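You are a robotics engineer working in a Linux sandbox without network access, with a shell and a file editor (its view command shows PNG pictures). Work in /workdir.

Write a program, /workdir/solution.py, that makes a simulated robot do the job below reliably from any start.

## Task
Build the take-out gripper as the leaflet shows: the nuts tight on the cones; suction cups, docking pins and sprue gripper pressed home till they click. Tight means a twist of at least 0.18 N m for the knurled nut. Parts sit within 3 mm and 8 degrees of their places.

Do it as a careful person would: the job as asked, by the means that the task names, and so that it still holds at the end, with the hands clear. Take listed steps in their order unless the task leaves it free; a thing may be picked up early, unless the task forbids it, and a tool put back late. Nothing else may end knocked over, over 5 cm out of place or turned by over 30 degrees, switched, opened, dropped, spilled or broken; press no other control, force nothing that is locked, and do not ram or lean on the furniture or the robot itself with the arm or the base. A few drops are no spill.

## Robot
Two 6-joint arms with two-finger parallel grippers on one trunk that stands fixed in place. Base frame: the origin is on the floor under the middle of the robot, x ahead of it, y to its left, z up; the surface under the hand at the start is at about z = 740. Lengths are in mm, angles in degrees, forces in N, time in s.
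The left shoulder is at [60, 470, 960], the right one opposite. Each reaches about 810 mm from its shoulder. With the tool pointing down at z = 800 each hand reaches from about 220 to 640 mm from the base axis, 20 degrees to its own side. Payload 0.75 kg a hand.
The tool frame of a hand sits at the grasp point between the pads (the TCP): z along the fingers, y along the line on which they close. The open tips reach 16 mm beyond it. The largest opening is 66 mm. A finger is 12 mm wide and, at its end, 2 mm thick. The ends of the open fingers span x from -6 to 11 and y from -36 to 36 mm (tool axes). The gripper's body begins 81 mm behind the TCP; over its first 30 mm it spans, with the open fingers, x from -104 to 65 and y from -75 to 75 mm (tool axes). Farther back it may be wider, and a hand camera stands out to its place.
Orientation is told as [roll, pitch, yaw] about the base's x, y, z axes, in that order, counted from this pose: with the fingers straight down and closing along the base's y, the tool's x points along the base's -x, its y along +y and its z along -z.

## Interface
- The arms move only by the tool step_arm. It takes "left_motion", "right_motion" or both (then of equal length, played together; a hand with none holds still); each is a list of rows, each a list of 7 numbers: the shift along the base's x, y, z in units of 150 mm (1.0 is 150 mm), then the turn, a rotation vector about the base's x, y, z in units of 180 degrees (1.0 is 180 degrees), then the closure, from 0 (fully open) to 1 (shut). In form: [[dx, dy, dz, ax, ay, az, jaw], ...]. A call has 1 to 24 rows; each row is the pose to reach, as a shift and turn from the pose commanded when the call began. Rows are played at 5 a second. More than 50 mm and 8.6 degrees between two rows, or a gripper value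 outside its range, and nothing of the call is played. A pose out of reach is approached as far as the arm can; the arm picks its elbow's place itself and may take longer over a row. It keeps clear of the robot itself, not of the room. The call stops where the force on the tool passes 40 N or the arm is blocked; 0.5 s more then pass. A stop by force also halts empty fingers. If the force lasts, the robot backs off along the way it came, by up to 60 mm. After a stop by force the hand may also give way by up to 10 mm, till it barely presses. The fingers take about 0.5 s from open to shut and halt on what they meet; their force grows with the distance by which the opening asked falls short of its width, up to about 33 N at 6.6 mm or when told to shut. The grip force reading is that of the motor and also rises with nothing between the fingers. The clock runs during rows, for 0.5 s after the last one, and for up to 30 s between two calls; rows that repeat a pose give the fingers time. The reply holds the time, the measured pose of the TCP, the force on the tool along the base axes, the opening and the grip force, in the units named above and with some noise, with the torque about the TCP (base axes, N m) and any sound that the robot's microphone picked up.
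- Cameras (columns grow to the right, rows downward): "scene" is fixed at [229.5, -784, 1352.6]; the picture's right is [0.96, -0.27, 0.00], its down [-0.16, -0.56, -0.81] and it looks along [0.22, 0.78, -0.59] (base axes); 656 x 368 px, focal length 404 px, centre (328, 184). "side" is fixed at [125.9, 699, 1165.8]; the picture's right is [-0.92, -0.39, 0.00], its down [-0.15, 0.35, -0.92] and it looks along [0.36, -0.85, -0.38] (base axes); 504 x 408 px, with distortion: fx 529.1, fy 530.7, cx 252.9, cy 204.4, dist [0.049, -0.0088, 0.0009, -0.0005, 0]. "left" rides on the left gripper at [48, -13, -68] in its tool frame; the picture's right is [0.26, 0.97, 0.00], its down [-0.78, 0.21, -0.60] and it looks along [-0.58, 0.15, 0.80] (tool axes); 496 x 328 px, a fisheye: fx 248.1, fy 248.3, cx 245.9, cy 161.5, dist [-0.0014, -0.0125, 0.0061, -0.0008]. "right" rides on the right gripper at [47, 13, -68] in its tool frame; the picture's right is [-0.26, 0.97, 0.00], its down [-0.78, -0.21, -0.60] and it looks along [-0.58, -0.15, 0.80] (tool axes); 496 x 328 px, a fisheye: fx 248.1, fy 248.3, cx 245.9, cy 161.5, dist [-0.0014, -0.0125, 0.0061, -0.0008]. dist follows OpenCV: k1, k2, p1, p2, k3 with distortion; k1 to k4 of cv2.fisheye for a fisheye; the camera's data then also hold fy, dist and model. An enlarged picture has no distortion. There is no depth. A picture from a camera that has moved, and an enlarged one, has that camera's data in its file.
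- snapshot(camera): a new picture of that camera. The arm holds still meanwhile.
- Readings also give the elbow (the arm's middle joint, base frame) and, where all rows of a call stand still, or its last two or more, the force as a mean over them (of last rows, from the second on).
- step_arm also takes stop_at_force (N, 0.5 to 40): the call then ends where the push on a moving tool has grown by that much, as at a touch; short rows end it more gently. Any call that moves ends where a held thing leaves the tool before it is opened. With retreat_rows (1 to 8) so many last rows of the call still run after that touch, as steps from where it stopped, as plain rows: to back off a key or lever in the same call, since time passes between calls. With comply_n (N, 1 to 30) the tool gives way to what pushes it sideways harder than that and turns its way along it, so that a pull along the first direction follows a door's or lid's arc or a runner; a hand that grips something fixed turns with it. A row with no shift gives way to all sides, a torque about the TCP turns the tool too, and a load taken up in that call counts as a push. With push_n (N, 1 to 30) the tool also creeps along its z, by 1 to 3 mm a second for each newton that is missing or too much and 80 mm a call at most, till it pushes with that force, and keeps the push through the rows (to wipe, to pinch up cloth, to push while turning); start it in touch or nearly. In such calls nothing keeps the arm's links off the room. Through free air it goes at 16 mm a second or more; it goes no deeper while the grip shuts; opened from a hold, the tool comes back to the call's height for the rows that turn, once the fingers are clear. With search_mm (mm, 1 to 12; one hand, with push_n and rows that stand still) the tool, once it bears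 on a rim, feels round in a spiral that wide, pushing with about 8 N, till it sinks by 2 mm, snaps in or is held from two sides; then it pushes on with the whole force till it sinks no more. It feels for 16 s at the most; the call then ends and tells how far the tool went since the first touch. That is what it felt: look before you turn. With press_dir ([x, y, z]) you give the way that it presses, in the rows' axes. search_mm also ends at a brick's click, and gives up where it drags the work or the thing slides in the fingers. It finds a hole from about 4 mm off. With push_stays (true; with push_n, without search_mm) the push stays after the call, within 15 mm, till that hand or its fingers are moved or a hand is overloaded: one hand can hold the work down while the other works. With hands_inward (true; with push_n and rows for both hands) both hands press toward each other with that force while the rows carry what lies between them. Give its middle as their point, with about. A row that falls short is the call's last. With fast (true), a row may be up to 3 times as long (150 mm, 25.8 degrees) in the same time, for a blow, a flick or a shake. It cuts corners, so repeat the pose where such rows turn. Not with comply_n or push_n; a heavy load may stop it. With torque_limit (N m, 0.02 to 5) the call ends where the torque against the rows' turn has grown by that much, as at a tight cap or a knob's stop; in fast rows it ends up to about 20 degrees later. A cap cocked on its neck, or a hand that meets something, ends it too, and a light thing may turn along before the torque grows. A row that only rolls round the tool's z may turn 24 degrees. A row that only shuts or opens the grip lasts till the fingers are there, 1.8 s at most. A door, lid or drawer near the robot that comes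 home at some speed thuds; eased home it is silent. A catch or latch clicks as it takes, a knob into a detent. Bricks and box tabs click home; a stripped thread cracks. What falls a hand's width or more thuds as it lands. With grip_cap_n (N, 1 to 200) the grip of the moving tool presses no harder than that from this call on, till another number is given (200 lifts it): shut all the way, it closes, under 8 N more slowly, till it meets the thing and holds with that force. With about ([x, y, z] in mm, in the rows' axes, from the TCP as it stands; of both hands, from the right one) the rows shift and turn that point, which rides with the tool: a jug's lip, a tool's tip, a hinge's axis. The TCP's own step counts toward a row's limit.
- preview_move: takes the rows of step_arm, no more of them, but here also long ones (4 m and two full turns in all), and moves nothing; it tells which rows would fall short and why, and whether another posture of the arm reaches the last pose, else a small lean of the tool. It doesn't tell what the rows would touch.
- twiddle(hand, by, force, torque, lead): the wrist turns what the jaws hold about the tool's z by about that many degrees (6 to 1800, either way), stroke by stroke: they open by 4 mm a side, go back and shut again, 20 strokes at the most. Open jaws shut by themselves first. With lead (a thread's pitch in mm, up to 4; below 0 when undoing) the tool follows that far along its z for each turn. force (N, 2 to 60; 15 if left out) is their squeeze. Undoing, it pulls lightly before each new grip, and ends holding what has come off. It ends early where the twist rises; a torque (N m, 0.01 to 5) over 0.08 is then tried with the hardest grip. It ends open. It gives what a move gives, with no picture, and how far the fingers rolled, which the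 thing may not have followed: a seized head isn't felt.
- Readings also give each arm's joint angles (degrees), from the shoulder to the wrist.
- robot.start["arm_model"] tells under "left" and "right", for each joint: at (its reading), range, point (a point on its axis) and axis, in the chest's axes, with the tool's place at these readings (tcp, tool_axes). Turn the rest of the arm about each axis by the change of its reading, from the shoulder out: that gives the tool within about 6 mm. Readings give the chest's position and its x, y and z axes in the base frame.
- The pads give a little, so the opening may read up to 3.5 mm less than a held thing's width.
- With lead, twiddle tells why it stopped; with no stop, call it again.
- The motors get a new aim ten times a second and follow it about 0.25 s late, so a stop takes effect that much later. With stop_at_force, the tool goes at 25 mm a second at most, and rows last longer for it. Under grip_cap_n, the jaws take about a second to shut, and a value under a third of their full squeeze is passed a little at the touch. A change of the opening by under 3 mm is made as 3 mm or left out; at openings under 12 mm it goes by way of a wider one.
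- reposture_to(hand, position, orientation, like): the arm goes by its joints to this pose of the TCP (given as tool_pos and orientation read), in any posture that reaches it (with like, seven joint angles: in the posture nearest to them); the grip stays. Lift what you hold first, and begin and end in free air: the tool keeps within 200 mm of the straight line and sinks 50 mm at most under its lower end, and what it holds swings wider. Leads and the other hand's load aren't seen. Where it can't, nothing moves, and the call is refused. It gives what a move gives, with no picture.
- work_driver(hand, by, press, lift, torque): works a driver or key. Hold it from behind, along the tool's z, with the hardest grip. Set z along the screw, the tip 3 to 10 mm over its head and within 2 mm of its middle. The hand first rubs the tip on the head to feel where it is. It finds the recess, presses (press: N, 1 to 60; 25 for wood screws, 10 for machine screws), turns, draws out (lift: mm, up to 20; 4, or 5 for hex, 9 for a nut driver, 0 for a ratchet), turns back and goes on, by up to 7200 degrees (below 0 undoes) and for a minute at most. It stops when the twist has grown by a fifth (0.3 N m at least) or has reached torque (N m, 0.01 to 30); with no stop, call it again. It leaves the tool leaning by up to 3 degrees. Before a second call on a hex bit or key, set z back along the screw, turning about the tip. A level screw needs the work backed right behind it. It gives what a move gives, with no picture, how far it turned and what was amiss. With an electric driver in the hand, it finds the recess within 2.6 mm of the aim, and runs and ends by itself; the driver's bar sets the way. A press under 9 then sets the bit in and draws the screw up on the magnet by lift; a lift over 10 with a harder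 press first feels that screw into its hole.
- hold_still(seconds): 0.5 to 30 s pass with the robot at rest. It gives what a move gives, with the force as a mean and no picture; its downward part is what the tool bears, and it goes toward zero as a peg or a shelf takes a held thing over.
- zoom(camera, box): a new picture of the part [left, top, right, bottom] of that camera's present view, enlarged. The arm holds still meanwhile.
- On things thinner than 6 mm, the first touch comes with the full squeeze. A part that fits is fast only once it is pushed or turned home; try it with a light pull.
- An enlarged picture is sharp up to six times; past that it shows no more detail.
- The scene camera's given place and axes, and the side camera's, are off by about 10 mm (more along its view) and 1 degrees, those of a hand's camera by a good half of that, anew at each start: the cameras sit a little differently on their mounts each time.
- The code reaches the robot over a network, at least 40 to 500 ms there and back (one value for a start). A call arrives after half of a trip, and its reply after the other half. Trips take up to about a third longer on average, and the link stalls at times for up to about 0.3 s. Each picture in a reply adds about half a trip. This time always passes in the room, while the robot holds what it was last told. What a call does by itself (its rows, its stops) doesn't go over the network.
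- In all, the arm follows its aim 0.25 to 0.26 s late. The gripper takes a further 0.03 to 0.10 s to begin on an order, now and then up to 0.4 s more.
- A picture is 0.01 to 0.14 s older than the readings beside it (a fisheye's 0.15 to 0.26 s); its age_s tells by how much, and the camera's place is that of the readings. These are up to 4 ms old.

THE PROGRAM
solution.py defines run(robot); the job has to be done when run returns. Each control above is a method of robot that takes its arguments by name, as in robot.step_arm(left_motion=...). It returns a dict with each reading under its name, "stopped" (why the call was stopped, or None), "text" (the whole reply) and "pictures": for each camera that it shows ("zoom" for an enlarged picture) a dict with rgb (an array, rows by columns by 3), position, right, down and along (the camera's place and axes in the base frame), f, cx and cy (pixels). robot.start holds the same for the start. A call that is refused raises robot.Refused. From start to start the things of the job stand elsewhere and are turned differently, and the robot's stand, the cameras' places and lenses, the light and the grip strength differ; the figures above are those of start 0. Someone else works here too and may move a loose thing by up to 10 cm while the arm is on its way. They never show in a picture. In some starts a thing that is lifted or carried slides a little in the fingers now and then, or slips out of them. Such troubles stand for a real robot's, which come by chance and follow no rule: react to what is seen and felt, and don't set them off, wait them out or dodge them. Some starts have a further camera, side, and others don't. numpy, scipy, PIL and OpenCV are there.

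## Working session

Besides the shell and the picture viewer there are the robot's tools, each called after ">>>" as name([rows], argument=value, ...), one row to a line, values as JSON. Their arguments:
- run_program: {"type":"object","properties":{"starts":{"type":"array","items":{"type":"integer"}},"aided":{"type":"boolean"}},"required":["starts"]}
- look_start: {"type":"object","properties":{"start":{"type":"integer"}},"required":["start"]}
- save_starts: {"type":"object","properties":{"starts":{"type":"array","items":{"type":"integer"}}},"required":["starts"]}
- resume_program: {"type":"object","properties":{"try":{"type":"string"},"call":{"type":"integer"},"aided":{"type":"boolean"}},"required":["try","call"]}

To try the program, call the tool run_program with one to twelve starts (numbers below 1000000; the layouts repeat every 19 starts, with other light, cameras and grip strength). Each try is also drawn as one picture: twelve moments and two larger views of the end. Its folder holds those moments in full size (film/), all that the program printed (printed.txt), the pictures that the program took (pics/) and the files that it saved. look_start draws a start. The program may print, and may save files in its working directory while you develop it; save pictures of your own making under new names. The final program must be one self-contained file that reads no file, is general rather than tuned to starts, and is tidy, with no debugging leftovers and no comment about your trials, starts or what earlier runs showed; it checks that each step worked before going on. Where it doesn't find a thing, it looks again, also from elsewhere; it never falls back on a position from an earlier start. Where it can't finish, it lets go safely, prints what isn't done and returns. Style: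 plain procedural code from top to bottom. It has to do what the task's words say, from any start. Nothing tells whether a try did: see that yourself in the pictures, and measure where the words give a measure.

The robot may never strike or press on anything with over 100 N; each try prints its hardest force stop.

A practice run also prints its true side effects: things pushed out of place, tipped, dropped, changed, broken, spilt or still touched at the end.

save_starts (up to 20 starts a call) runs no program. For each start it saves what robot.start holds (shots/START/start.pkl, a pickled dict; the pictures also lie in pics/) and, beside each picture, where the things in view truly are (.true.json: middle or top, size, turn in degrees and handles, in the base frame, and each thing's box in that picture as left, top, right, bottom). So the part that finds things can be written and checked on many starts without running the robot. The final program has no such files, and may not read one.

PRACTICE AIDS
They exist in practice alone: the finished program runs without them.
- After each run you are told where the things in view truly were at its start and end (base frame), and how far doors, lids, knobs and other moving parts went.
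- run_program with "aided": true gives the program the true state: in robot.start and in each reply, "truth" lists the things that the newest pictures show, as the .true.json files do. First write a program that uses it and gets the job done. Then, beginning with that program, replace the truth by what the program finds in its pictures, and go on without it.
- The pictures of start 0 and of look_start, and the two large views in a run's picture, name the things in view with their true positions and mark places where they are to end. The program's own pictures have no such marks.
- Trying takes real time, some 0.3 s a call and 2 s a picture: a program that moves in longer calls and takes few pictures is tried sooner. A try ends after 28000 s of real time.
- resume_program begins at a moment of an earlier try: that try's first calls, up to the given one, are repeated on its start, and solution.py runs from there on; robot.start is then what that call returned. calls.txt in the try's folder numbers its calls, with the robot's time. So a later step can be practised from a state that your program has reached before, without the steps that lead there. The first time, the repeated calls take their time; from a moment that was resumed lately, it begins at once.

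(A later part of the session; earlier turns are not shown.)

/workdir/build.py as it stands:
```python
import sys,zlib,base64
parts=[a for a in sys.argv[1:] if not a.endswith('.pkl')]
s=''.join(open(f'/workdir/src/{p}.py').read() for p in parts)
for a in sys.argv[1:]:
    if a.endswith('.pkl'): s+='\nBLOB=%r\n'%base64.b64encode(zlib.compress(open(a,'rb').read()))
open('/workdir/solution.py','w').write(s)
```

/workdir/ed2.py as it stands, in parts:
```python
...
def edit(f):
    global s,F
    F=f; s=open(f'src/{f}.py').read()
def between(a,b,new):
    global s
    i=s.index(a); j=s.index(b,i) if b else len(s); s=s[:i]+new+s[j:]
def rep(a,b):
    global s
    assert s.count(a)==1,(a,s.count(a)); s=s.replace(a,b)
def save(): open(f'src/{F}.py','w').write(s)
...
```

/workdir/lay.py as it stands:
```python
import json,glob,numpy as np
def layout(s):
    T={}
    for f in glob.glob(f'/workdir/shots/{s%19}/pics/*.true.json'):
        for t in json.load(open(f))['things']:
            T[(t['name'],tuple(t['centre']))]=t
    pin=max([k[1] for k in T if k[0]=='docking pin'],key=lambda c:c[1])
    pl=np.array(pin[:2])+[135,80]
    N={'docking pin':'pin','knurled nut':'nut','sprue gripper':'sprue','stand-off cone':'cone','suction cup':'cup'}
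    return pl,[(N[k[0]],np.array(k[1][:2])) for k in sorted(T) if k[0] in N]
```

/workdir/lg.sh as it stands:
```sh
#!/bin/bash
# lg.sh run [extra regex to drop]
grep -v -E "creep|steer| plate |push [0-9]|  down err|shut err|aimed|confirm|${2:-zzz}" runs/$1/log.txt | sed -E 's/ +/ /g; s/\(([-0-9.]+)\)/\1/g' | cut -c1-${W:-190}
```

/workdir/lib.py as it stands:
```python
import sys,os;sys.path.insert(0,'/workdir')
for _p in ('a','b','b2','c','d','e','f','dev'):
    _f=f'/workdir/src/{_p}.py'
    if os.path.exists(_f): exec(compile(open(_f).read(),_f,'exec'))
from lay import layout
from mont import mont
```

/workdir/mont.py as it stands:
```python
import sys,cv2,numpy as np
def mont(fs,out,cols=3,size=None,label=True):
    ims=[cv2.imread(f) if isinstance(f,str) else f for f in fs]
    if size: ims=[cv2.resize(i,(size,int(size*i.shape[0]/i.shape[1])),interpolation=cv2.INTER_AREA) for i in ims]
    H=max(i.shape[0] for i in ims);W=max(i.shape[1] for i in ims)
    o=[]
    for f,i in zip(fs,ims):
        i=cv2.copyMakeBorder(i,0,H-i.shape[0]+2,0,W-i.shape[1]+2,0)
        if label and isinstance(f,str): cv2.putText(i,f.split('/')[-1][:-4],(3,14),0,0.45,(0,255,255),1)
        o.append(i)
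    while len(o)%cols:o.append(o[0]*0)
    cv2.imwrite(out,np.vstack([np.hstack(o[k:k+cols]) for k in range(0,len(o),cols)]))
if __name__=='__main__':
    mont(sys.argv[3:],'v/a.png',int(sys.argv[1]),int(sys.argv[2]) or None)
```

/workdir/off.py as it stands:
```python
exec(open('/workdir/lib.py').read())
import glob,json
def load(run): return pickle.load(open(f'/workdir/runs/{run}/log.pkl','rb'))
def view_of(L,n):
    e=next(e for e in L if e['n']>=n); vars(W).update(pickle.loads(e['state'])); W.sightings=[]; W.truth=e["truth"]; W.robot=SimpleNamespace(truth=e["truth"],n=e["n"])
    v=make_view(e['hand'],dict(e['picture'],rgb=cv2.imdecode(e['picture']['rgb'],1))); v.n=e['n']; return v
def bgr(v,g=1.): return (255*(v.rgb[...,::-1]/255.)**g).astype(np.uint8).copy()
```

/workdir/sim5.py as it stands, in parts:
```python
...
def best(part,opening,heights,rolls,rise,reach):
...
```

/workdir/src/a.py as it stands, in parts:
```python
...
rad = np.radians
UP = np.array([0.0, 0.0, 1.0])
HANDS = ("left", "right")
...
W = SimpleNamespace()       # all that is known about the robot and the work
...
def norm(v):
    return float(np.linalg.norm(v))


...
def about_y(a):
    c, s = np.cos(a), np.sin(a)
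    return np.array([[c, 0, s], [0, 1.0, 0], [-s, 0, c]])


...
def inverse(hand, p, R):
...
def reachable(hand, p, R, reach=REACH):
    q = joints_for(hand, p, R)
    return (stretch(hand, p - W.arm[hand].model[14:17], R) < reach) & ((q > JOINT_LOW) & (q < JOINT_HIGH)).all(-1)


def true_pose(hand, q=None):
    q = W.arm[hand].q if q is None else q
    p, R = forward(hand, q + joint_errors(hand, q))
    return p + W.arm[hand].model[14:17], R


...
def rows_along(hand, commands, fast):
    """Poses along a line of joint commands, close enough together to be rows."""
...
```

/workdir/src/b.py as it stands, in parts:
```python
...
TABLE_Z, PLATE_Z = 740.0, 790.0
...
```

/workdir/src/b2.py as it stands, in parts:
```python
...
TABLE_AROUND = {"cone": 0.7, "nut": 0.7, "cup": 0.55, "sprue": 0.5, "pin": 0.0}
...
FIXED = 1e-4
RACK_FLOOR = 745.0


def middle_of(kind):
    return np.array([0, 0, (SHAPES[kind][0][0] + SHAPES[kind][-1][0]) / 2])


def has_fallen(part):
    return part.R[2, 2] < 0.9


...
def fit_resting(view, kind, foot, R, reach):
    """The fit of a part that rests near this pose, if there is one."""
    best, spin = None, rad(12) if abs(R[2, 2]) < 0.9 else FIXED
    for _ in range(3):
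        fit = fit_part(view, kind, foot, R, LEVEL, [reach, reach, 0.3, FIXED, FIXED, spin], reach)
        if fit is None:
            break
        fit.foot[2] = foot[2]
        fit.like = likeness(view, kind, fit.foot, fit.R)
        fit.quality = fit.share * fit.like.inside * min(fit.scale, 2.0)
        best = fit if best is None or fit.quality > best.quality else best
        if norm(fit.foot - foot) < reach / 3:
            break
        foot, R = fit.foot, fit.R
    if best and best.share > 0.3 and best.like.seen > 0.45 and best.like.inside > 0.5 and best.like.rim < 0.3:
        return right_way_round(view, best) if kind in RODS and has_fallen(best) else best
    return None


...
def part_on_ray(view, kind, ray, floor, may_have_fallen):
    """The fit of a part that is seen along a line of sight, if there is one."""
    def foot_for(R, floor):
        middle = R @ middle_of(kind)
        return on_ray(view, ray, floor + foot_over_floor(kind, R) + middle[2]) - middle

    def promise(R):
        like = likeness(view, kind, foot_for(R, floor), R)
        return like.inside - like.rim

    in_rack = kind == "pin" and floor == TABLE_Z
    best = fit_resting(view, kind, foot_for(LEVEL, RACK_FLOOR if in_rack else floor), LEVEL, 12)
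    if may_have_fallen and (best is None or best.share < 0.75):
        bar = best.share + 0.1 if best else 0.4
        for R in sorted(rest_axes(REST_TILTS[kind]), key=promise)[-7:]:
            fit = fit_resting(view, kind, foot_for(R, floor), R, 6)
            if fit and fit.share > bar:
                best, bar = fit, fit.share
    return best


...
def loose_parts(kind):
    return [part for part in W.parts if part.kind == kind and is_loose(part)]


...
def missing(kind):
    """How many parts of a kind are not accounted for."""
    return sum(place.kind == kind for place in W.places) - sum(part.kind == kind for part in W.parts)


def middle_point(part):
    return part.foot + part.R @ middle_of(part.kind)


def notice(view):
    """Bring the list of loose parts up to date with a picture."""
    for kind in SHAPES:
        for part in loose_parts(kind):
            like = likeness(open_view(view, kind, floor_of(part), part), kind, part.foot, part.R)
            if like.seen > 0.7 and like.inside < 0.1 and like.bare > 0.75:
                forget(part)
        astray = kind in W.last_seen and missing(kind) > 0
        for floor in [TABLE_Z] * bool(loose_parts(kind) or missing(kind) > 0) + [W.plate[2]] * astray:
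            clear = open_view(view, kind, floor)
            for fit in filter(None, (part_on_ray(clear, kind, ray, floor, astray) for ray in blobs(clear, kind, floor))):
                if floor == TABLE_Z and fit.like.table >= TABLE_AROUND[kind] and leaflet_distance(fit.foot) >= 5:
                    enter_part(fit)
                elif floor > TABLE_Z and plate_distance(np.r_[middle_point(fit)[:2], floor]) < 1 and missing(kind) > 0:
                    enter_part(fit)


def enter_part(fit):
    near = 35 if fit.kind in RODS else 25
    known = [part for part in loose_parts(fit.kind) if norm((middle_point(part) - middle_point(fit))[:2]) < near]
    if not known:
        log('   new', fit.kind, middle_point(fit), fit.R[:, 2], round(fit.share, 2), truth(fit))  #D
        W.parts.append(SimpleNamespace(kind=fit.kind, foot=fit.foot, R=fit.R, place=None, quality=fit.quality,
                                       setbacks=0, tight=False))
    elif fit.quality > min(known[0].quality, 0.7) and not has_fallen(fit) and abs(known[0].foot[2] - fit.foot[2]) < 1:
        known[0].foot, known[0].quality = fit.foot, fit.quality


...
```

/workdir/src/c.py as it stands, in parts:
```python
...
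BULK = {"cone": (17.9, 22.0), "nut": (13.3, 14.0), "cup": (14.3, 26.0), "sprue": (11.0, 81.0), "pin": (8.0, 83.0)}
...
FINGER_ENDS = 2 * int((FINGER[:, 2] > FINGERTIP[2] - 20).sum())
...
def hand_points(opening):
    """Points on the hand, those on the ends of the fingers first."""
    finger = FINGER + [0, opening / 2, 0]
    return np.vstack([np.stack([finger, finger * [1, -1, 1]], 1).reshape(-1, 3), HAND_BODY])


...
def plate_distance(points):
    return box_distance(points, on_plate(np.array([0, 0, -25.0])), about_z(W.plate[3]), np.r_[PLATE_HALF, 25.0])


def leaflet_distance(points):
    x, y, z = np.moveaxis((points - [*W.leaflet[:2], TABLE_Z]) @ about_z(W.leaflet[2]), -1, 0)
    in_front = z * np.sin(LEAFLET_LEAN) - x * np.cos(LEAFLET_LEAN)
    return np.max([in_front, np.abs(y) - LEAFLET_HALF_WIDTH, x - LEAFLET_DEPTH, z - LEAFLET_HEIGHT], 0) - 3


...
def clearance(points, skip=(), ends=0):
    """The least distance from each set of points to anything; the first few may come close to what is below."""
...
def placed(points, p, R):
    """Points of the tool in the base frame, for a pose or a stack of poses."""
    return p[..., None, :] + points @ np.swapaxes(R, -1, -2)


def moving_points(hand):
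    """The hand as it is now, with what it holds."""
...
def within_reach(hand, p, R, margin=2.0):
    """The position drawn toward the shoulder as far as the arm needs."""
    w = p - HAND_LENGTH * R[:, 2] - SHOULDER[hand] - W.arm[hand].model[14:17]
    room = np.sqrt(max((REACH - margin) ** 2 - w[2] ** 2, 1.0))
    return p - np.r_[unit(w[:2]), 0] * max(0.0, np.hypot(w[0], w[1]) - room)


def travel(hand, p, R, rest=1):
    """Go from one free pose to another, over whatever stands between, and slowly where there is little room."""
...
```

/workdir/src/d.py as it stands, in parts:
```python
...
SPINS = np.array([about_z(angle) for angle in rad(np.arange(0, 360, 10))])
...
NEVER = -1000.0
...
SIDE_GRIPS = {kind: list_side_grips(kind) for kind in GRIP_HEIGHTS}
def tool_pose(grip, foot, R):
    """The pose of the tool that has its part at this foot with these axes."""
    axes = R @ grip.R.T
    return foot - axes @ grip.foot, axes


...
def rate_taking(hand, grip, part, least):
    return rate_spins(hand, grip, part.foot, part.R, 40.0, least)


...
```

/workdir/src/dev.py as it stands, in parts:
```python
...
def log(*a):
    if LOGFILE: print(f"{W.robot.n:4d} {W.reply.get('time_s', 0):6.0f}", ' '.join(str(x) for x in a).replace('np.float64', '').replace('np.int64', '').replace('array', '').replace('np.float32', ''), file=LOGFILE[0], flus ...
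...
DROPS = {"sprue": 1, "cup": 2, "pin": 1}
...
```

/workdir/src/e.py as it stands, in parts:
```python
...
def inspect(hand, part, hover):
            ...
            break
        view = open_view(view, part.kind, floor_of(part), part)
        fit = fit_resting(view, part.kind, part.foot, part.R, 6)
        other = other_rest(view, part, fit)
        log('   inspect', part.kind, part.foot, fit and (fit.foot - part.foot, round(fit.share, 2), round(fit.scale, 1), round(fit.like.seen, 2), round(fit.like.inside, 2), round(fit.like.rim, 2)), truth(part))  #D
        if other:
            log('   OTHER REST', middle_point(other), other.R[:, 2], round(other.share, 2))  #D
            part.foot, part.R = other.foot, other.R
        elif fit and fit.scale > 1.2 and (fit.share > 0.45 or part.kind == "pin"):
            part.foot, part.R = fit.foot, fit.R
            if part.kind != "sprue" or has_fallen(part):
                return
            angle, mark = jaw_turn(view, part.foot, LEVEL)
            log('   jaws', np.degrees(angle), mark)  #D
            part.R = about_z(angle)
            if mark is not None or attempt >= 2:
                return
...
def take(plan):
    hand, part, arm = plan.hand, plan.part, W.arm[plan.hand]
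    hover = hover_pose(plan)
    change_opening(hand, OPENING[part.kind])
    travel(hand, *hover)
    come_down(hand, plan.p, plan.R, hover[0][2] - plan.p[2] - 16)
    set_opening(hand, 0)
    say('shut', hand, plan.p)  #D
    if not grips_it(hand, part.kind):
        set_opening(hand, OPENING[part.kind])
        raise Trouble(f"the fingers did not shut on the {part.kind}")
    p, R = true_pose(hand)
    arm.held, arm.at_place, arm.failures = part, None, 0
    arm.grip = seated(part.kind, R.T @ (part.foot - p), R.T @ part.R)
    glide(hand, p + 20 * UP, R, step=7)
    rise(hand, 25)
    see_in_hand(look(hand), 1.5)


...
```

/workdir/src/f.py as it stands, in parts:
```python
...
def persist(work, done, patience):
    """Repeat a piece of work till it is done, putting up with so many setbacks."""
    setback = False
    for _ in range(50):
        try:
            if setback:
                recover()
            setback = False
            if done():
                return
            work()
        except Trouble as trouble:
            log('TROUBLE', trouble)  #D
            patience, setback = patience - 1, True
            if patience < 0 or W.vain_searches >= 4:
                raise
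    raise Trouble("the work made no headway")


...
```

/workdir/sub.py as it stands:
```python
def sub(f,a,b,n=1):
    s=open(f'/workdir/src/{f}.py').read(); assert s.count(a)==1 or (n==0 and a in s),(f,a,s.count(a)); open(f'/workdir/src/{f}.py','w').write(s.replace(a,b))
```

```bash
cd /workdir && cat > path2.py <<'EOF'
exec(open('off.py').read())
run,n0,n1,kind,x,y=sys.argv[1],int(sys.argv[2]),int(sys.argv[3]),sys.argv[4],float(sys.argv[5]),float(sys.argv[6])
L=load(run); v=view_of(L,n0); D=[d for d in pickle.load(open(f'runs/{run}/drives.pkl','rb')) if n0<d[0]<=n1]
for d in D:
    hand=d[1]; C=np.vstack([d[2],d[3]]); out=[]
    for p,R in rows_along(hand,list(C),False):
        p,R=true_pose(hand,inverse(hand,p,R)); pts=placed(hand_points(38),p,R); r,h=BULK[kind]
        side,above=np.hypot(*(pts[:,:2]-(x,y)).T)-r,pts[:,2]-740-h
        out.append('%.0f'%(np.hypot(np.maximum(side,0),np.maximum(above,0)).min()))
    print(d[0],hand,'gap',' '.join(out),p)
ims=[]
for n in (n1,n1+4):
    v=view_of(L,n); ims.append(bgr(v))
mont(ims,'v/a.png',2,500)
EOF
python3 path2.py 018_start35 137 141 cup 517 -178; cat > x.py <<'EOF'
exec(open('off.py').read())
for d in sorted(glob.glob('runs/01[34578]_*')):
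    L=load(os.path.basename(d))
    if not L or L[0]['truth'] is None: continue
    seen=[]; out=[]
    for e in L:
        for t in e['truth']:
            c=np.array(t['centre'])
            if c[2]<783 and 'leaf' not in t['name'] and 'pin' not in t['name'] and not any(norm(c-s)<6 for s in seen):
                seen.append(c)
                if e['n']>60: out.append(f"{e['n']}{t['name'][-4:]}{t['tilt']}")
    if out: print(d[5:],*out[:9])
EOF
python3 x.py
```

```text
140 right gap 213 228 225 221 217 212 208 204 200 195 189 185 180 175 171 166 162 159 156 153 151 148 147 145 144 143 142 141 141 141 141 141 100 73 54 42 32 [ 524.4 -180.7  816. ]
013_start0 98cone0 145cone0
013_start12 264 nut0
013_start14 141cone0
013_start15 158cone0 184 nut0 187 nut0 1285 cup0 1317 cup76 1320 cup180
013_start2 808 cup85 836 cup85
013_start3 141cone0
013_start4 273 nut0
013_start5 941 cup0 988 cup74 1002 cup75 1361 cup73
013_start7 153cone0 1261 cup0 1306 cup74
013_start8 102cone0 148cone0
014_start46 263 cup85
015_start41 132 cup1
017_start59 76cone0 564 nut1
017_start60 161cone0 955 cup74 1071 cup0
017_start62 780 cup69 783 cup71 1393 cup74
017_start63 178 nut0
017_start69 564 nut0 583 nut0
017_start72 177cone0 1052pper90 1121pper90 1162pper90
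018_start35 141 cup71 163 cup0 332 cup0
018_start77 75pper90
```

```bash
cd /workdir && cat > ed10.py <<'EOF'
from ed2 import *
edit('b2')
rep('''    best, spin = None, rad(12) if abs(R[2, 2]) < 0.9 else FIXED
''','''    best, start, spin = None, foot + R @ middle_of(kind), rad(12) if abs(R[2, 2]) < 0.9 else FIXED
''')
rep('''        if fit is None:
            break
        fit.foot[2] = foot[2]''','''        if fit is None or norm(middle_point(fit) - start) > 12 + 2 * reach:
            break
        fit.foot[2] = foot[2]''')
rep('bar = best.share + 0.1 if best else 0.4','bar = max(best.share + 0.1 if best else 0, 0.5)')
between('''                if floor == TABLE_Z and fit.like.table''','def enter_part','''                middle = middle_point(fit)
                if floor == TABLE_Z:
                    believable = fit.like.table >= TABLE_AROUND[kind] and leaflet_distance(fit.foot) >= 5
                    believable &= middle[0] > W.plate[0] - TABLE_FRONT
                else:
                    believable = plate_distance(np.r_[middle[:2], floor]) < 1 and missing(kind) > 0 and fit.share > 0.5
                if believable:
                    enter_part(fit)


''')
rep('''    if not known:
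        log(''','''    if not known and (missing(fit.kind) > 0 or fit.share > 0.55):
        log(''')
rep('elif fit.quality > min(known[0]','elif known and fit.quality > min(known[0]')
rep('RACK_FLOOR = 745.0\n','RACK_FLOOR = 745.0\nTABLE_FRONT = 205.0       # from the middle of the plate to the table\'s edge\n')
rep('''def middle_point(part):
    return part.foot + part.R @ middle_of(part.kind)


''','')
rep('def has_fallen(','''def middle_point(part):
    return part.foot + part.R @ middle_of(part.kind)


def has_fallen(''')
save()
edit('e')
rep('elif fit and fit.scale > 1.2 and (fit.share > 0.45 or part.kind == "pin"):','elif fit and fit.scale > (1.2 if attempt == 0 else 0.9) and (fit.share > 0.45 or part.kind == "pin"):')
rep('arm.held, arm.at_place, arm.failures = part, None, 0','arm.held, arm.at_place, arm.failures = part, None, int(not plan.place.final)')
save()
edit('f')
rep('''            if done():
                return
            work()
        except Trouble as trouble:
            log('TROUBLE', trouble)  #D
            patience, setback = patience - 1, True
''','''            if done():
                return
            before = W.reply
            work()
        except Trouble as trouble:
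            log('TROUBLE', trouble)  #D
            patience, setback = patience - (5 if W.reply is before else 1), True
''')
rep('''    setback = False
    for _ in range(50):''','''    setback, before = False, None
    for _ in range(50):''')
save()
EOF
python3 ed10.py; python3 - <<'EOF'
exec(open('/workdir/lib.py').read())
m=[]
for s in range(19):
    pl,P=layout(s); m.append((s,round(min(xy[0] for k,xy in P)-pl[0])))
print(m)
EOF
cat > x.py <<'EOF'
exec(open('off.py').read())
L=load('018_start77'); v=view_of(L,75); notice(v); print([(p.kind,p.foot[:2]) for p in W.parts if norm(p.foot[:2]-(330,-30))<120])
a=loose_parts('sprue')[0]
for hand in HANDS:
    for g in SIDE_GRIPS['sprue']:
        r=rate_taking(hand,g,a,-8)
        if r.max()>NEVER: 
            p,R=tool_pose(g,a.foot,a.R@SPINS[r.argmax()]); room=clearance(placed(hand_points(34),p,R),[a],FINGER_ENDS)
            if room>-4: print(hand,g.foot,R[:,2],'%.1f'%room)
cv2.imwrite('v/a.png',bgr(v))
EOF
python3 x.py | head -20
```

```text
[(0, -186), (1, -186), (2, -135), (3, -185), (4, -191), (5, -160), (6, -149), (7, -187), (8, -156), (9, -177), (10, -151), (11, -171), (12, -177), (13, -179), (14, -180), (15, -156), (16, -180), (17, -135), (18, -163)]
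[('cup', array([368.5, -73.7])), ('cup', array([444.1,  -6.7])), ('pin', array([272. ,  -1.4])), ('pin', array([272.4,  58.9])), ('cup', array([220.1, -34.1])), ('sprue', array([299.1, -47.3]))]
left [-29.4   0.   -5.2] [ 0.4  0.2 -0.9] -1.9
left [-30.7   0.   -1.8] [ 0.3  0.1 -1. ] 0.8
left [-31.6   0.    1.7] [ 0.2  0.1 -1. ] 0.8
left [-32.2   0.    5.3] [ 0.1  0.  -1. ] 2.4
left [-32.4   0.    9. ] [-0. -0. -1.] 8.4
left [-32.2   0.   12.7] [-0.1 -0.  -1. ] 4.3
left [-31.6   0.   16.3] [-0.2 -0.1 -1. ] 1.0
left [-30.7   0.   19.8] [-0.3 -0.1 -1. ] -2.0
left [-29.4   0.   23.2] [-0.4 -0.2 -0.9] -3.4
left [34.6  0.  23.2] [-0.4 -0.2 -0.9] -3.4
left [35.9  0.  19.8] [-0.3 -0.1 -1. ] -2.0
left [36.8  0.  16.3] [-0.2 -0.1 -1. ] 1.0
left [37.4  0.  12.7] [-0.1 -0.  -1. ] 4.3
left [37.6  0.   9. ] [-0. -0. -1.] 8.4
left [37.4  0.   5.3] [ 0.1  0.  -1. ] 2.4
left [36.8  0.   1.7] [ 0.2  0.1 -1. ] 0.8
left [35.9  0.  -1.8] [ 0.3  0.1 -1. ] 0.8
left [34.6  0.  -5.2] [ 0.4  0.2 -0.9] 0.9
left [32.9  0.  -8.5] [ 0.5  0.2 -0.9] 0.8
```

View /workdir/v/a.png

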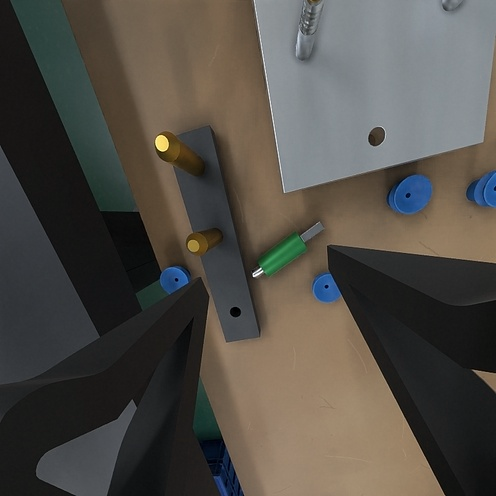

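```bash
cd /workdir && python3 - <<'EOF'
from sub import sub
sub('dev',"    if reachable(hand, goal, R): travel(hand, goal, R)\n","""    for t in (25, -25, 15, -15, 0):
        R2 = R @ about_y(rad(t)); g2 = within_reach(hand, goal + 10 * UP, R2)
        if reachable(hand, g2, R2) and clearance(placed(moving_points(hand), g2, R2), [W.arm[hand].held]) > 10:
            R = R2; travel(hand, g2, R); break
""")
sub('dev',"u = rng.uniform(0.15, 0.9)","u = rng.uniform(0.0, 0.6)")
sub('dev',"    DROPS[kind] -= 1\n","    if not hasattr(W, 'drops'): W.drops = dict(DROPS)\n    if W.drops[kind] <= 0: return False\n    W.drops[kind] -= 1\n")
EOF
python3 build.py a b b2 c d e dev f
```

```text
(no output)
```

>>> run_program(starts=[78,80,82], aided=true)

```text
start 78: the program ran to its end; ended at 1106 s after 649 calls; force stops 0; side effects: none; picture: runs/019_start78/film.png
truly, at the start (base frame, mm): stand-off cone middle [494.0, 331.0, 751.0], turned 143.0 degrees; stand-off cone middle [287.0, 474.0, 751.0], turned 78.0 degrees; stand-off cone middle [552.0, 493.0, 751.0], turned -163.0 degrees; stand-off cone middle [518.0, 192.0, 751.0], turned 74.0 degrees; knurled nut middle [291.0, 416.0, 747.0], turned -50.0 degrees; suction cup middle [500.0, 47.0, 753.0], turned 91.0 degrees; knurled nut middle [283.0, 332.0, 747.0], turned 17.0 degrees; suction cup middle [308.0, 221.0, 753.0], turned -153.0 degrees; knurled nut middle [405.0, 306.0, 747.0], turned -48.0 degrees; suction cup middle [523.0, -188.0, 753.0], turned 103.0 degrees; knurled nut middle [520.0, 124.0, 747.0], turned -157.0 degrees; suction cup middle [408.0, -69.0, 753.0], turned -65.0 degrees; docking pin middle [270.0, 60.0, 786.0], turned -90.0 degrees; docking pin middle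 [270.0, 0.0, 786.0], turned -90.0 degrees; sprue gripper middle [343.0, -143.0, 780.0], turned 123.0 degrees; leaflet middle [679.0, 223.0, 873.0], turned -88.0 degrees
truly, at the end (base frame, mm): stand-off cone middle [494.0, 331.0, 751.0], turned 143.0 degrees; stand-off cone middle [287.0, 474.0, 751.0], turned 78.0 degrees; stand-off cone middle [552.0, 493.0, 751.0], turned -163.0 degrees; stand-off cone middle [518.0, 192.0, 751.0], turned 74.0 degrees; knurled nut middle [291.0, 416.0, 747.0], turned -50.0 degrees; suction cup middle [447.0, 96.0, 849.0], turned -134.0 degrees; knurled nut middle [283.0, 332.0, 747.0], turned 17.0 degrees; suction cup middle [363.0, 183.0, 849.0], turned -42.0 degrees; knurled nut middle [405.0, 306.0, 747.0], turned -48.0 degrees; suction cup middle [363.0, 96.0, 849.0], turned 146.0 degrees; knurled nut middle [520.0, 124.0, 747.0], turned -157.0 degrees; suction cup middle [447.0, 183.0, 849.0], turned -150.0 degrees; docking pin middle [405.0, 240.0, 819.0], turned 116.0 degrees; docking pin middle [405.0, 39.0, 819.0], turned -63.0 degrees; sprue gripper middle [405.0, 140.0, 818.0], turned 87.0 degrees
Not done: 4 cone(s) to set on the studs, 4 nut(s) to tighten.

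start 80: the program ran to its end; ended at 825 s after 368 calls; force stops 0; side effects: none; picture: runs/019_start80/film.png
truly, at the start (base frame, mm): stand-off cone middle [458.0, 188.0, 751.0], turned 76.0 degrees; stand-off cone middle [264.0, 92.0, 751.0], turned -52.0 degrees; stand-off cone middle [381.0, 213.0, 751.0], turned -10.0 degrees; stand-off cone middle [600.0, 185.0, 751.0], turned -89.0 degrees; knurled nut middle [357.0, 131.0, 747.0], turned 118.0 degrees; suction cup middle [356.0, -15.0, 753.0], turned 0.0 degrees; knurled nut middle [298.0, -3.0, 747.0], turned -54.0 degrees; suction cup middle [462.0, -386.0, 753.0], turned -97.0 degrees; knurled nut middle [412.0, 78.0, 747.0], turned -115.0 degrees; suction cup middle [534.0, -254.0, 753.0], turned 87.0 degrees; knurled nut middle [571.0, 4.0, 747.0], turned -172.0 degrees; suction cup middle [376.0, -339.0, 753.0], turned 142.0 degrees; docking pin middle [320.0, -140.0, 786.0], turned -90.0 degrees; docking pin middle [320.0, -200.0, 786.0], turned -90.0 degrees; sprue gripper middle [472.0, -292.0, 780.0], turned -98.0 degrees
truly, at the end (base frame, mm): stand-off cone middle [458.0, 188.0, 751.0], turned 76.0 degrees; stand-off cone middle [264.0, 92.0, 751.0], turned -52.0 degrees; stand-off cone middle [381.0, 213.0, 751.0], turned -10.0 degrees; stand-off cone middle [600.0, 185.0, 751.0], turned -89.0 degrees; knurled nut middle [357.0, 131.0, 747.0], turned 118.0 degrees; suction cup middle [413.0, -17.0, 849.0], turned 50.0 degrees; knurled nut middle [298.0, -3.0, 747.0], turned -54.0 degrees; suction cup middle [454.0, -178.0, 755.0], turned -149.0 degrees; knurled nut middle [412.0, 78.0, 747.0], turned -115.0 degrees; suction cup middle [413.0, -104.0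, 849.0], turned 116.0 degrees; knurled nut middle [571.0, 4.0, 747.0], turned -172.0 degrees; suction cup middle [370.0, -164.0, 753.0], turned -63.0 degrees; docking pin middle [320.0, -140.0, 786.0], turned -90.0 degrees; docking pin middle [320.0, -200.0, 786.0], turned -90.0 degrees; sprue gripper middle [455.0, -60.0, 818.0], turned 89.0 degrees
Stopped: no way was found to stand a fallen cup up.
Not done: 4 cone(s) to set on the studs, 4 nut(s) to tighten, 2 suction cup(s) to press home, 2 docking pin(s) to press home.

start 82: the program ran to its end; ended at 158 s after 66 calls; force stops 0; side effects: none; picture: runs/019_start82/film.png
truly, at the start (base frame, mm): stand-off cone middle [360.0, 166.0, 751.0], turned 100.0 degrees; stand-off cone middle [457.0, -206.0, 751.0], turned 0.0 degrees; stand-off cone middle [206.0, 59.0, 751.0], turned 174.0 degrees; stand-off cone middle [457.0, -67.0, 751.0], turned 150.0 degrees; knurled nut middle [294.0, 247.0, 747.0], turned -146.0 degrees; suction cup middle [454.0, -425.0, 753.0], turned -175.0 degrees; knurled nut middle [471.0, 167.0, 747.0], turned -77.0 degrees; suction cup middle [312.0, -384.0, 753.0], turned 54.0 degrees; knurled nut middle [222.0, -35.0, 747.0], turned 8.0 degrees; suction cup middle [304.0, 26.0, 753.0], turned -1.0 degrees; knurled nut middle [222.0, 183.0, 747.0], turned -5.0 degrees; suction cup middle [273.0, -228.0, 753.0], turned 1.0 degrees; docking pin middle [220.0, -190.0, 786.0], turned -90.0 degrees; docking pin middle [220.0, -250.0, 786.0], turned -90.0 degrees; sprue gripper middle [371.0, -272.0, 780.0], turned -79.0 degrees; leaflet middle [641.0, -153.0, 873.0], turned -95.0 degrees
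truly, at the end (base frame, mm): stand-off cone middle [360.0, 166.0, 751.0], turned 100.0 degrees; stand-off cone middle [457.0, -206.0, 751.0], turned 0.0 degrees; stand-off cone middle [206.0, 59.0, 751.0], turned 174.0 degrees; stand-off cone middle [457.0, -67.0, 751.0], turned 150.0 degrees; knurled nut middle [294.0, 247.0, 747.0], turned -146.0 degrees; suction cup middle [454.0, -425.0, 753.0], turned -175.0 degrees; knurled nut middle [471.0, 167.0, 747.0], turned -77.0 degrees; suction cup middle [312.0, -384.0, 753.0], turned 54.0 degrees; knurled nut middle [222.0, -35.0, 747.0], turned 8.0 degrees; suction cup middle [304.0, 26.0, 753.0], turned -1.0 degrees; knurled nut middle [222.0, 183.0, 747.0], turned -5.0 degrees; suction cup middle [273.0, -228.0, 753.0], turned 1.0 degrees; docking pin middle [220.0, -190.0, 786.0], turned -90.0 degrees; docking pin middle [220.0, -250.0, 786.0], turned -90.0 degrees; sprue gripper middle [326.0, -144.0, 801.0], turned -151.0 degrees
Stopped: no way was found to stand a fallen sprue up.
Not done: 4 cone(s) to set on the studs, 4 nut(s) to tighten, 1 sprue gripper to press home, 4 suction cup(s) to press home, 2 docking pin(s) to press home.
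```

```bash
cd /workdir; for s in 78 80 82; do echo == $s; W=175 ./lg.sh 019_start$s 'entering|inhand|sunk|in place|snap|jaws|shot|TRAVEL' | awk '/CHECKPOINT survey/{f=1} f' | grep -v -E "inspect (cup|pin|sprue) \[[^]]* 74[05]\. *\] \(\(" | sed -E 's/ (left|right) score/ \1/; s/shift None //' | head -42; done
```

```text
== 78
 47 97 CHECKPOINT survey
 47 97 plan sprue [ 346.2 -144.4 740. ] [-0. -0. 1.] [ 0. 0. -12.] right -4.0 z [-0.4 -0.5 -0.8] (([ 0., 0., -12.]), ([0., 0., 1.]))
 51 115 plan sprue [ 345.1 -145.2 740. ] [0. 0. 1.] [ 0. 0. -12.] left -4.1 z [-0.1 -0.5 -0.8] (([ 0., 0., -12.]), ([0., 0., 1.]))
 68 148 DROP sprue [351.3 -52.7 824.5]
 69 150 TROUBLE dropped
 70 152 search right [358.6 -26.7 740. ] [('sprue', 1)]
 73 162 new sprue [ 313.7 -119.1 750.9] [-0.2 -1. 0. ] 0.91 ('TRUE', [311.0, -122.0, 751.0], -8.0, 90)
 73 162 plan sprue [319. -84.5 750.9] [-0.2 -1. 0. ] [ 0. 0. -12.] right -0.9 z [ 0.1 0.7 -0.7] (([ 0., 0., -6.]), ([0., 0., 1.]))
 75 168 inspect sprue [319. -84.5 750.9] (([-1.2, -0.1, 0. ]), 0.99, 1.7, 1.0, 0.93, 0.0) ('TRUE', [311.0, -122.0, 751.0], -8.0, 90)
 104 210 plan sprue [408.8 137.4 783.3] [0. 0. 1.] [ 0. 0. -12.] left -0.1 z [ 0. -0. -1.] (([ 0., 0., -12.]), ([0., 0., 1.]))
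 110 224 inspect sprue [408.8 137.4 783.3] (([-0. , -0.2, 0. ]), 0.73, 1.7, 1.0, 0.57, 0.0) ('TRUE', [405.0, 140.0, 819.0], 95.0, 0)
 142 268 CHECKPOINT sprue
 142 268 plan cup [312. 219.2 740. ] [-0. -0. 1.] [42. 43.5 46. ] left -0.2 z [ 0. 0. -1.] (([42. , 43.5, 46. ]), ([0., 0., 1.]))
 157 293 DROP cup [333.3 209.5 879.5]
 158 293 !! ['heard: thud'] None
 158 295 TROUBLE dropped
 158 295 search left [362.6 201.7 740. ] [('cup', 1)]
 160 299 new cup [368.8 278.9 752.3] [ 0.5 -0.8 0.3] 0.8 ('TRUE', [365.0, 281.0, 752.0], -156.0, 73)
 160 299 plan cup [409.7 -71.8 740. ] [-0. 0. 1.] [-42. 43.5 46. ] left -1.9 z [ 0.2 -0.3 -0.9] (([-42. , 43.5, 46. ]), ([0., 0., 1.]))
 174 325 DROP cup [376.7 14.5 879.6]
 175 325 !! ['heard: thud'] None
 175 327 TROUBLE dropped
 175 327 search left [371. 42.8 740. ] [('cup', 1)]
 178 334 new cup [ 373.6 -110.9 752.3] [ 0.9 -0.2 0.3] 0.77 ('TRUE', [371.0, -107.0, 752.0], 58.0, 74)
 178 334 plan cup [ 523.3 -191.3 740. ] [-0. 0. 1.] [-42. -43.5 46. ] right -2.1 z [ 0.3 0.2 -0.9] (([-42. , -43.5, 46. ]), ([0., 0., 1.]))
 219 400 plan cup [502.6 43.9 740. ] [-0. -0. 1.] [ 42. -43.5 46. ] left -8.3 z [ 0. -0.2 -1. ] (([ 42. , -43.5, 46. ]), ([0., 0., 1.]))
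 260 470 plan cup [362. 289.4 748.5] [ 0.5 -0.8 0.3] [42. 43.5 46. ] left -18.9 z [ 0.3 -0.5 -0.8] (([ -50. , -180. , -41.5]), ([1. , 0. , 0.3]))
 262 482 inspect cup [362. 289.4 748.5] (([-0.6, 0.4, 0. ]), 0.7, 1.9, 1.0, 0.84, 0.01) ('TRUE', [365.0, 281.0, 752.0], -156.0, 73)
 272 502 INHAND other [-0.7 0.4 0.9] [-34.3 -1.3 11.2] 0.76 ('TRUE', [368.0, 282.0, 802.0], -155.0, 72)
 282 521 set down err [ 1.7 -1.3 10. ] F [-1.1 1.7 0. ] Tz 0.0 gap 21.5
 286 526 plan cup [358.7 -44.4 748.5] [ 1. -0. 0.3] [42. 43.5 46. ] right -1.1 z [-0.3 0. -0.9] (([ 30., -200., -50.]), ([0., 0., 1.]))
 289 546 inspect cup [358.7 -44.4 748.5] (([-1.2, 5.1, 0. ]), 0.67, 1.9, 1.0, 0.83, 0.01) ('TRUE', [368.0, -35.0, 752.0], -99.0, 74)
 311 586 set down err [ 0.9 0.1 -0.3] F [-4.3 -2. 4. ] Tz -0.01 gap 22.5
 315 591 plan cup [437.7 -62.4 740. ] [0. 0. 1.] [-42. 43.5 46. ] left -2.3 z [ 0.2 -0.3 -0.9] (([-42. , 43.5, 46. ]), ([0., 0., 1.]))
 371 677 INHAND other [-0.4 0.4 0.6] [ -8.6 -2.2 -11.8] 0.88 ('TRUE', [366.0, 185.0, 887.0], -8.0, 2)
 410 734 plan cup [ 361.5 -108.2 748.5] [ 0.9 -0.2 0.3] [42. 43.5 46. ] right -0.4 z [-0.7 0.2 -0.7] (([ 50., -160., -50.]), ([0., 0., 1.]))
 413 749 inspect cup [ 361.5 -108.2 748.5] (([-1.2, 1.8, 0. ]), 0.76, 1.8, 1.0, 0.88, 0.0) ('TRUE', [371.0, -107.0, 752.0], 58.0, 74)
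 438 788 set down err [ 2.3 1.2 -0.3] F [-8.9 -8.7 8.5] Tz -0.01 gap 21.5
 442 793 plan cup [459.7 -20.8 740. ] [0. 0. 1.] [42. 43.5 46. ] left -4.6 z [-0. -0.3 -1. ] (([42. , 43.5, 46. ]), ([0., 0., 1.]))
 481 848 CHECKPOINT cup
 481 848 plan pin [272.5 58.3 745. ] [0. 0. 1.] [ 0. -100. -13.] left -0.0 z [-0. -0. -1.] (([ 0., -100., -13.]), ([0., 0., 1.]))
 496 871 DROP pin [302.6 70.5 826.7]
== 80
 48 114 CHECKPOINT survey
 48 114 plan sprue [ 474.1 -297.6 740. ] [0. 0. 1.] [ 0. 0. -12.] right -0.5 z [-0. -0. -1.] (([ 0., 0., -12.]), ([0., 0., 1.]))
 63 152 DROP sprue [ 437.9 -172.1 825.1]
 64 154 TROUBLE dropped
 65 157 search right [ 436.1 -141.9 740. ] [('sprue', 1)]
 68 163 search right [456.6 -64.1 789.3] [('sprue', 1)]
 70 169 new sprue [ 482. -178. 800.2] [-1. -0.3 0. ] 0.87 ('TRUE', [485.0, -172.0, 801.0], -75.0, 90)
 70 169 plan sprue [ 515.7 -168.5 800.2] [-1. -0.3 0. ] [ 0. 0. -12.] right -0.5 z [ 0.3 0.1 -1. ] (([ 0., -100., -6.]), ([0., 0., 1.]))
 74 182 inspect sprue [ 515.7 -168.5 800.2] (([-68.2, -18.8, 0. ]), 0.92, 1.8, 1.0, 0.84, 0.0) ('TRUE', [485.0, -172.0, 801.0], -75.0, 90)
 153 320 plan sprue [457.1 35.9 783.3] [0. 0. 1.] [ 0. 0. -12.] right -3.0 z [ 0.2 0.3 -0.9] (([ 0., 0., -12.]), ([0., 0., 1.]))
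 156 329 inspect sprue [457.1 35.9 783.3] (([0.5, 0.6, 0. ]), 0.63, 1.7, 1.0, 0.51, 0.0) ('TRUE', [455.0, 40.0, 817.0], 12.0, 0)
 167 348 INHAND other [-13.7 -0.7 -0.1] [ 0.2 -13.5 0.1] 0.91 ('TRUE', [455.0, 39.0, 863.0], 12.0, 0)
 167 348 TROUBLE the sprue can't be brought to its place as it is held
 184 381 plan sprue [456.6 -64.2 783.3] [0. 0. 1.] [ 0. 0. -12.] right -0.8 z [ 0. 0. -1.] (([ 0., 0., -12.]), ([0., 0., 1.]))
 186 385 inspect sprue [456.6 -64.2 783.3] (([0.1, 0.4, 0. ]), 0.6, 1.7, 1.0, 0.55, 0.0) ('TRUE', [455.0, -60.0, 819.0], 59.0, 0)
 220 442 CHECKPOINT sprue
 220 442 plan cup [ 376.2 -341.5 740. ] [0. 0. 1.] [-42. -43.5 46. ] right -0.0 z [-0. -0. -1.] (([-42. , -43.5, 46. ]), ([0., 0., 1.]))
 236 469 DROP cup [ 383.9 -220.9 879.2]
 237 469 !! ['heard: thud'] None
 237 471 TROUBLE dropped
 237 471 search right [ 389.9 -190. 740. ] [('cup', 1)]
 239 475 new cup [ 370.3 -167.9 753. ] [-0. -0. -1.] 0.88 ('TRUE', [370.0, -164.0, 753.0], -63.0, 180)
 239 475 plan cup [ 460.8 -390. 740. ] [0. 0. 1.] [-42. -43.5 46. ] right -0.0 z [-0. -0. -1.] (([-42. , -43.5, 46. ]), ([0., 0., 1.]))
 255 504 DROP cup [ 431.7 -297.7 881.1]
 256 504 !! ['heard: thud'] None
 256 506 TROUBLE dropped
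 256 506 search right [ 426.5 -266.8 740. ] [('cup', 1)]
 259 514 search right [456.5 -64.2 789.3] [('cup', 1)]
 263 531 search right [ 450. -250. 740.] [('cup', 1)]
 267 546 new cup [ 455.7 -184.9 753. ] [-0. -0. 1.] 0.32 ('TRUE', [454.0, -178.0, 755.0], -149.0, 38)
 267 546 plan cup [ 533.9 -258.4 740. ] [-0. -0. 1.] [-42. -43.5 46. ] right -0.0 z [ 0. 0. -1.] (([-42. , -43.5, 46. ]), ([0., 0., 1.]))
 310 626 plan cup [357.7 -18.2 740. ] [ 0. -0. 1.] [-42. 43.5 46. ] right -0.7 z [ 0.1 0. -1. ] (([-42. , 43.5, 46. ]), ([0., 0., 1.]))
 347 689 TROUBLE no way was found to stand a fallen cup up
 348 702 plan cup [ 455.7 -184.9 740. ] [-0. -0. 1.] [ 42. -43.5 46. ] right -4.3 shift [ 7.8 -29. 0. ] z [-0.4 0.7 -0.5] False
 351 742 inspect cup [ 455.7 -184.9 740. ] None ('TRUE', [454.0, -178.0, 755.0], -149.0, 38)
 353 746 inspect cup [ 455.7 -184.9 740. ] None ('TRUE', [454.0, -178.0, 755.0], -149.0, 38)
 355 750 inspect cup [ 455.7 -184.9 740. ] None ('TRUE', [454.0, -178.0, 755.0], -149.0, 38)
 358 760 inspect cup [ 455.7 -184.9 740. ] None ('TRUE', [454.0, -178.0, 755.0], -149.0, 38)
 358 760 TROUBLE a cup was not where it had been seen
 359 764 search right [ 455.7 -184.9 740. ] [('cup', 1)]
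 362 771 search right [456.5 -64.2 789.3] [('cup', 1)]
 365 784 search right [ 455.7 -224.2 739.3] [('cup', 1)]
== 82
 45 96 CHECKPOINT survey
 45 96 plan sprue [ 371.5 -272.7 740. ] [-0. 0. 1.] [ 0. 0. -12.] right -0.1 z [ 0. -0. -1.] (([ 0., 0., -12.]), ([0., 0., 1.]))
 60 128 DROP sprue [ 355.3 -207.5 825.2]
 61 130 TROUBLE dropped
 62 132 search right [ 352.9 -177.5 740. ] [('sprue', 1)]
 65 140 new sprue [ 328.6 -147.4 800.5] [-0.5 0.9 -0. ] 0.96 ('TRUE', [326.0, -144.0, 801.0], -151.0, 90)
 65 140 TROUBLE no way was found to stand a fallen sprue up
 65 140 TROUBLE no way was found to stand a fallen sprue up
 65 140 TROUBLE no way was found to stand a fallen sprue up
 65 140 TROUBLE no way was found to stand a fallen sprue up
```

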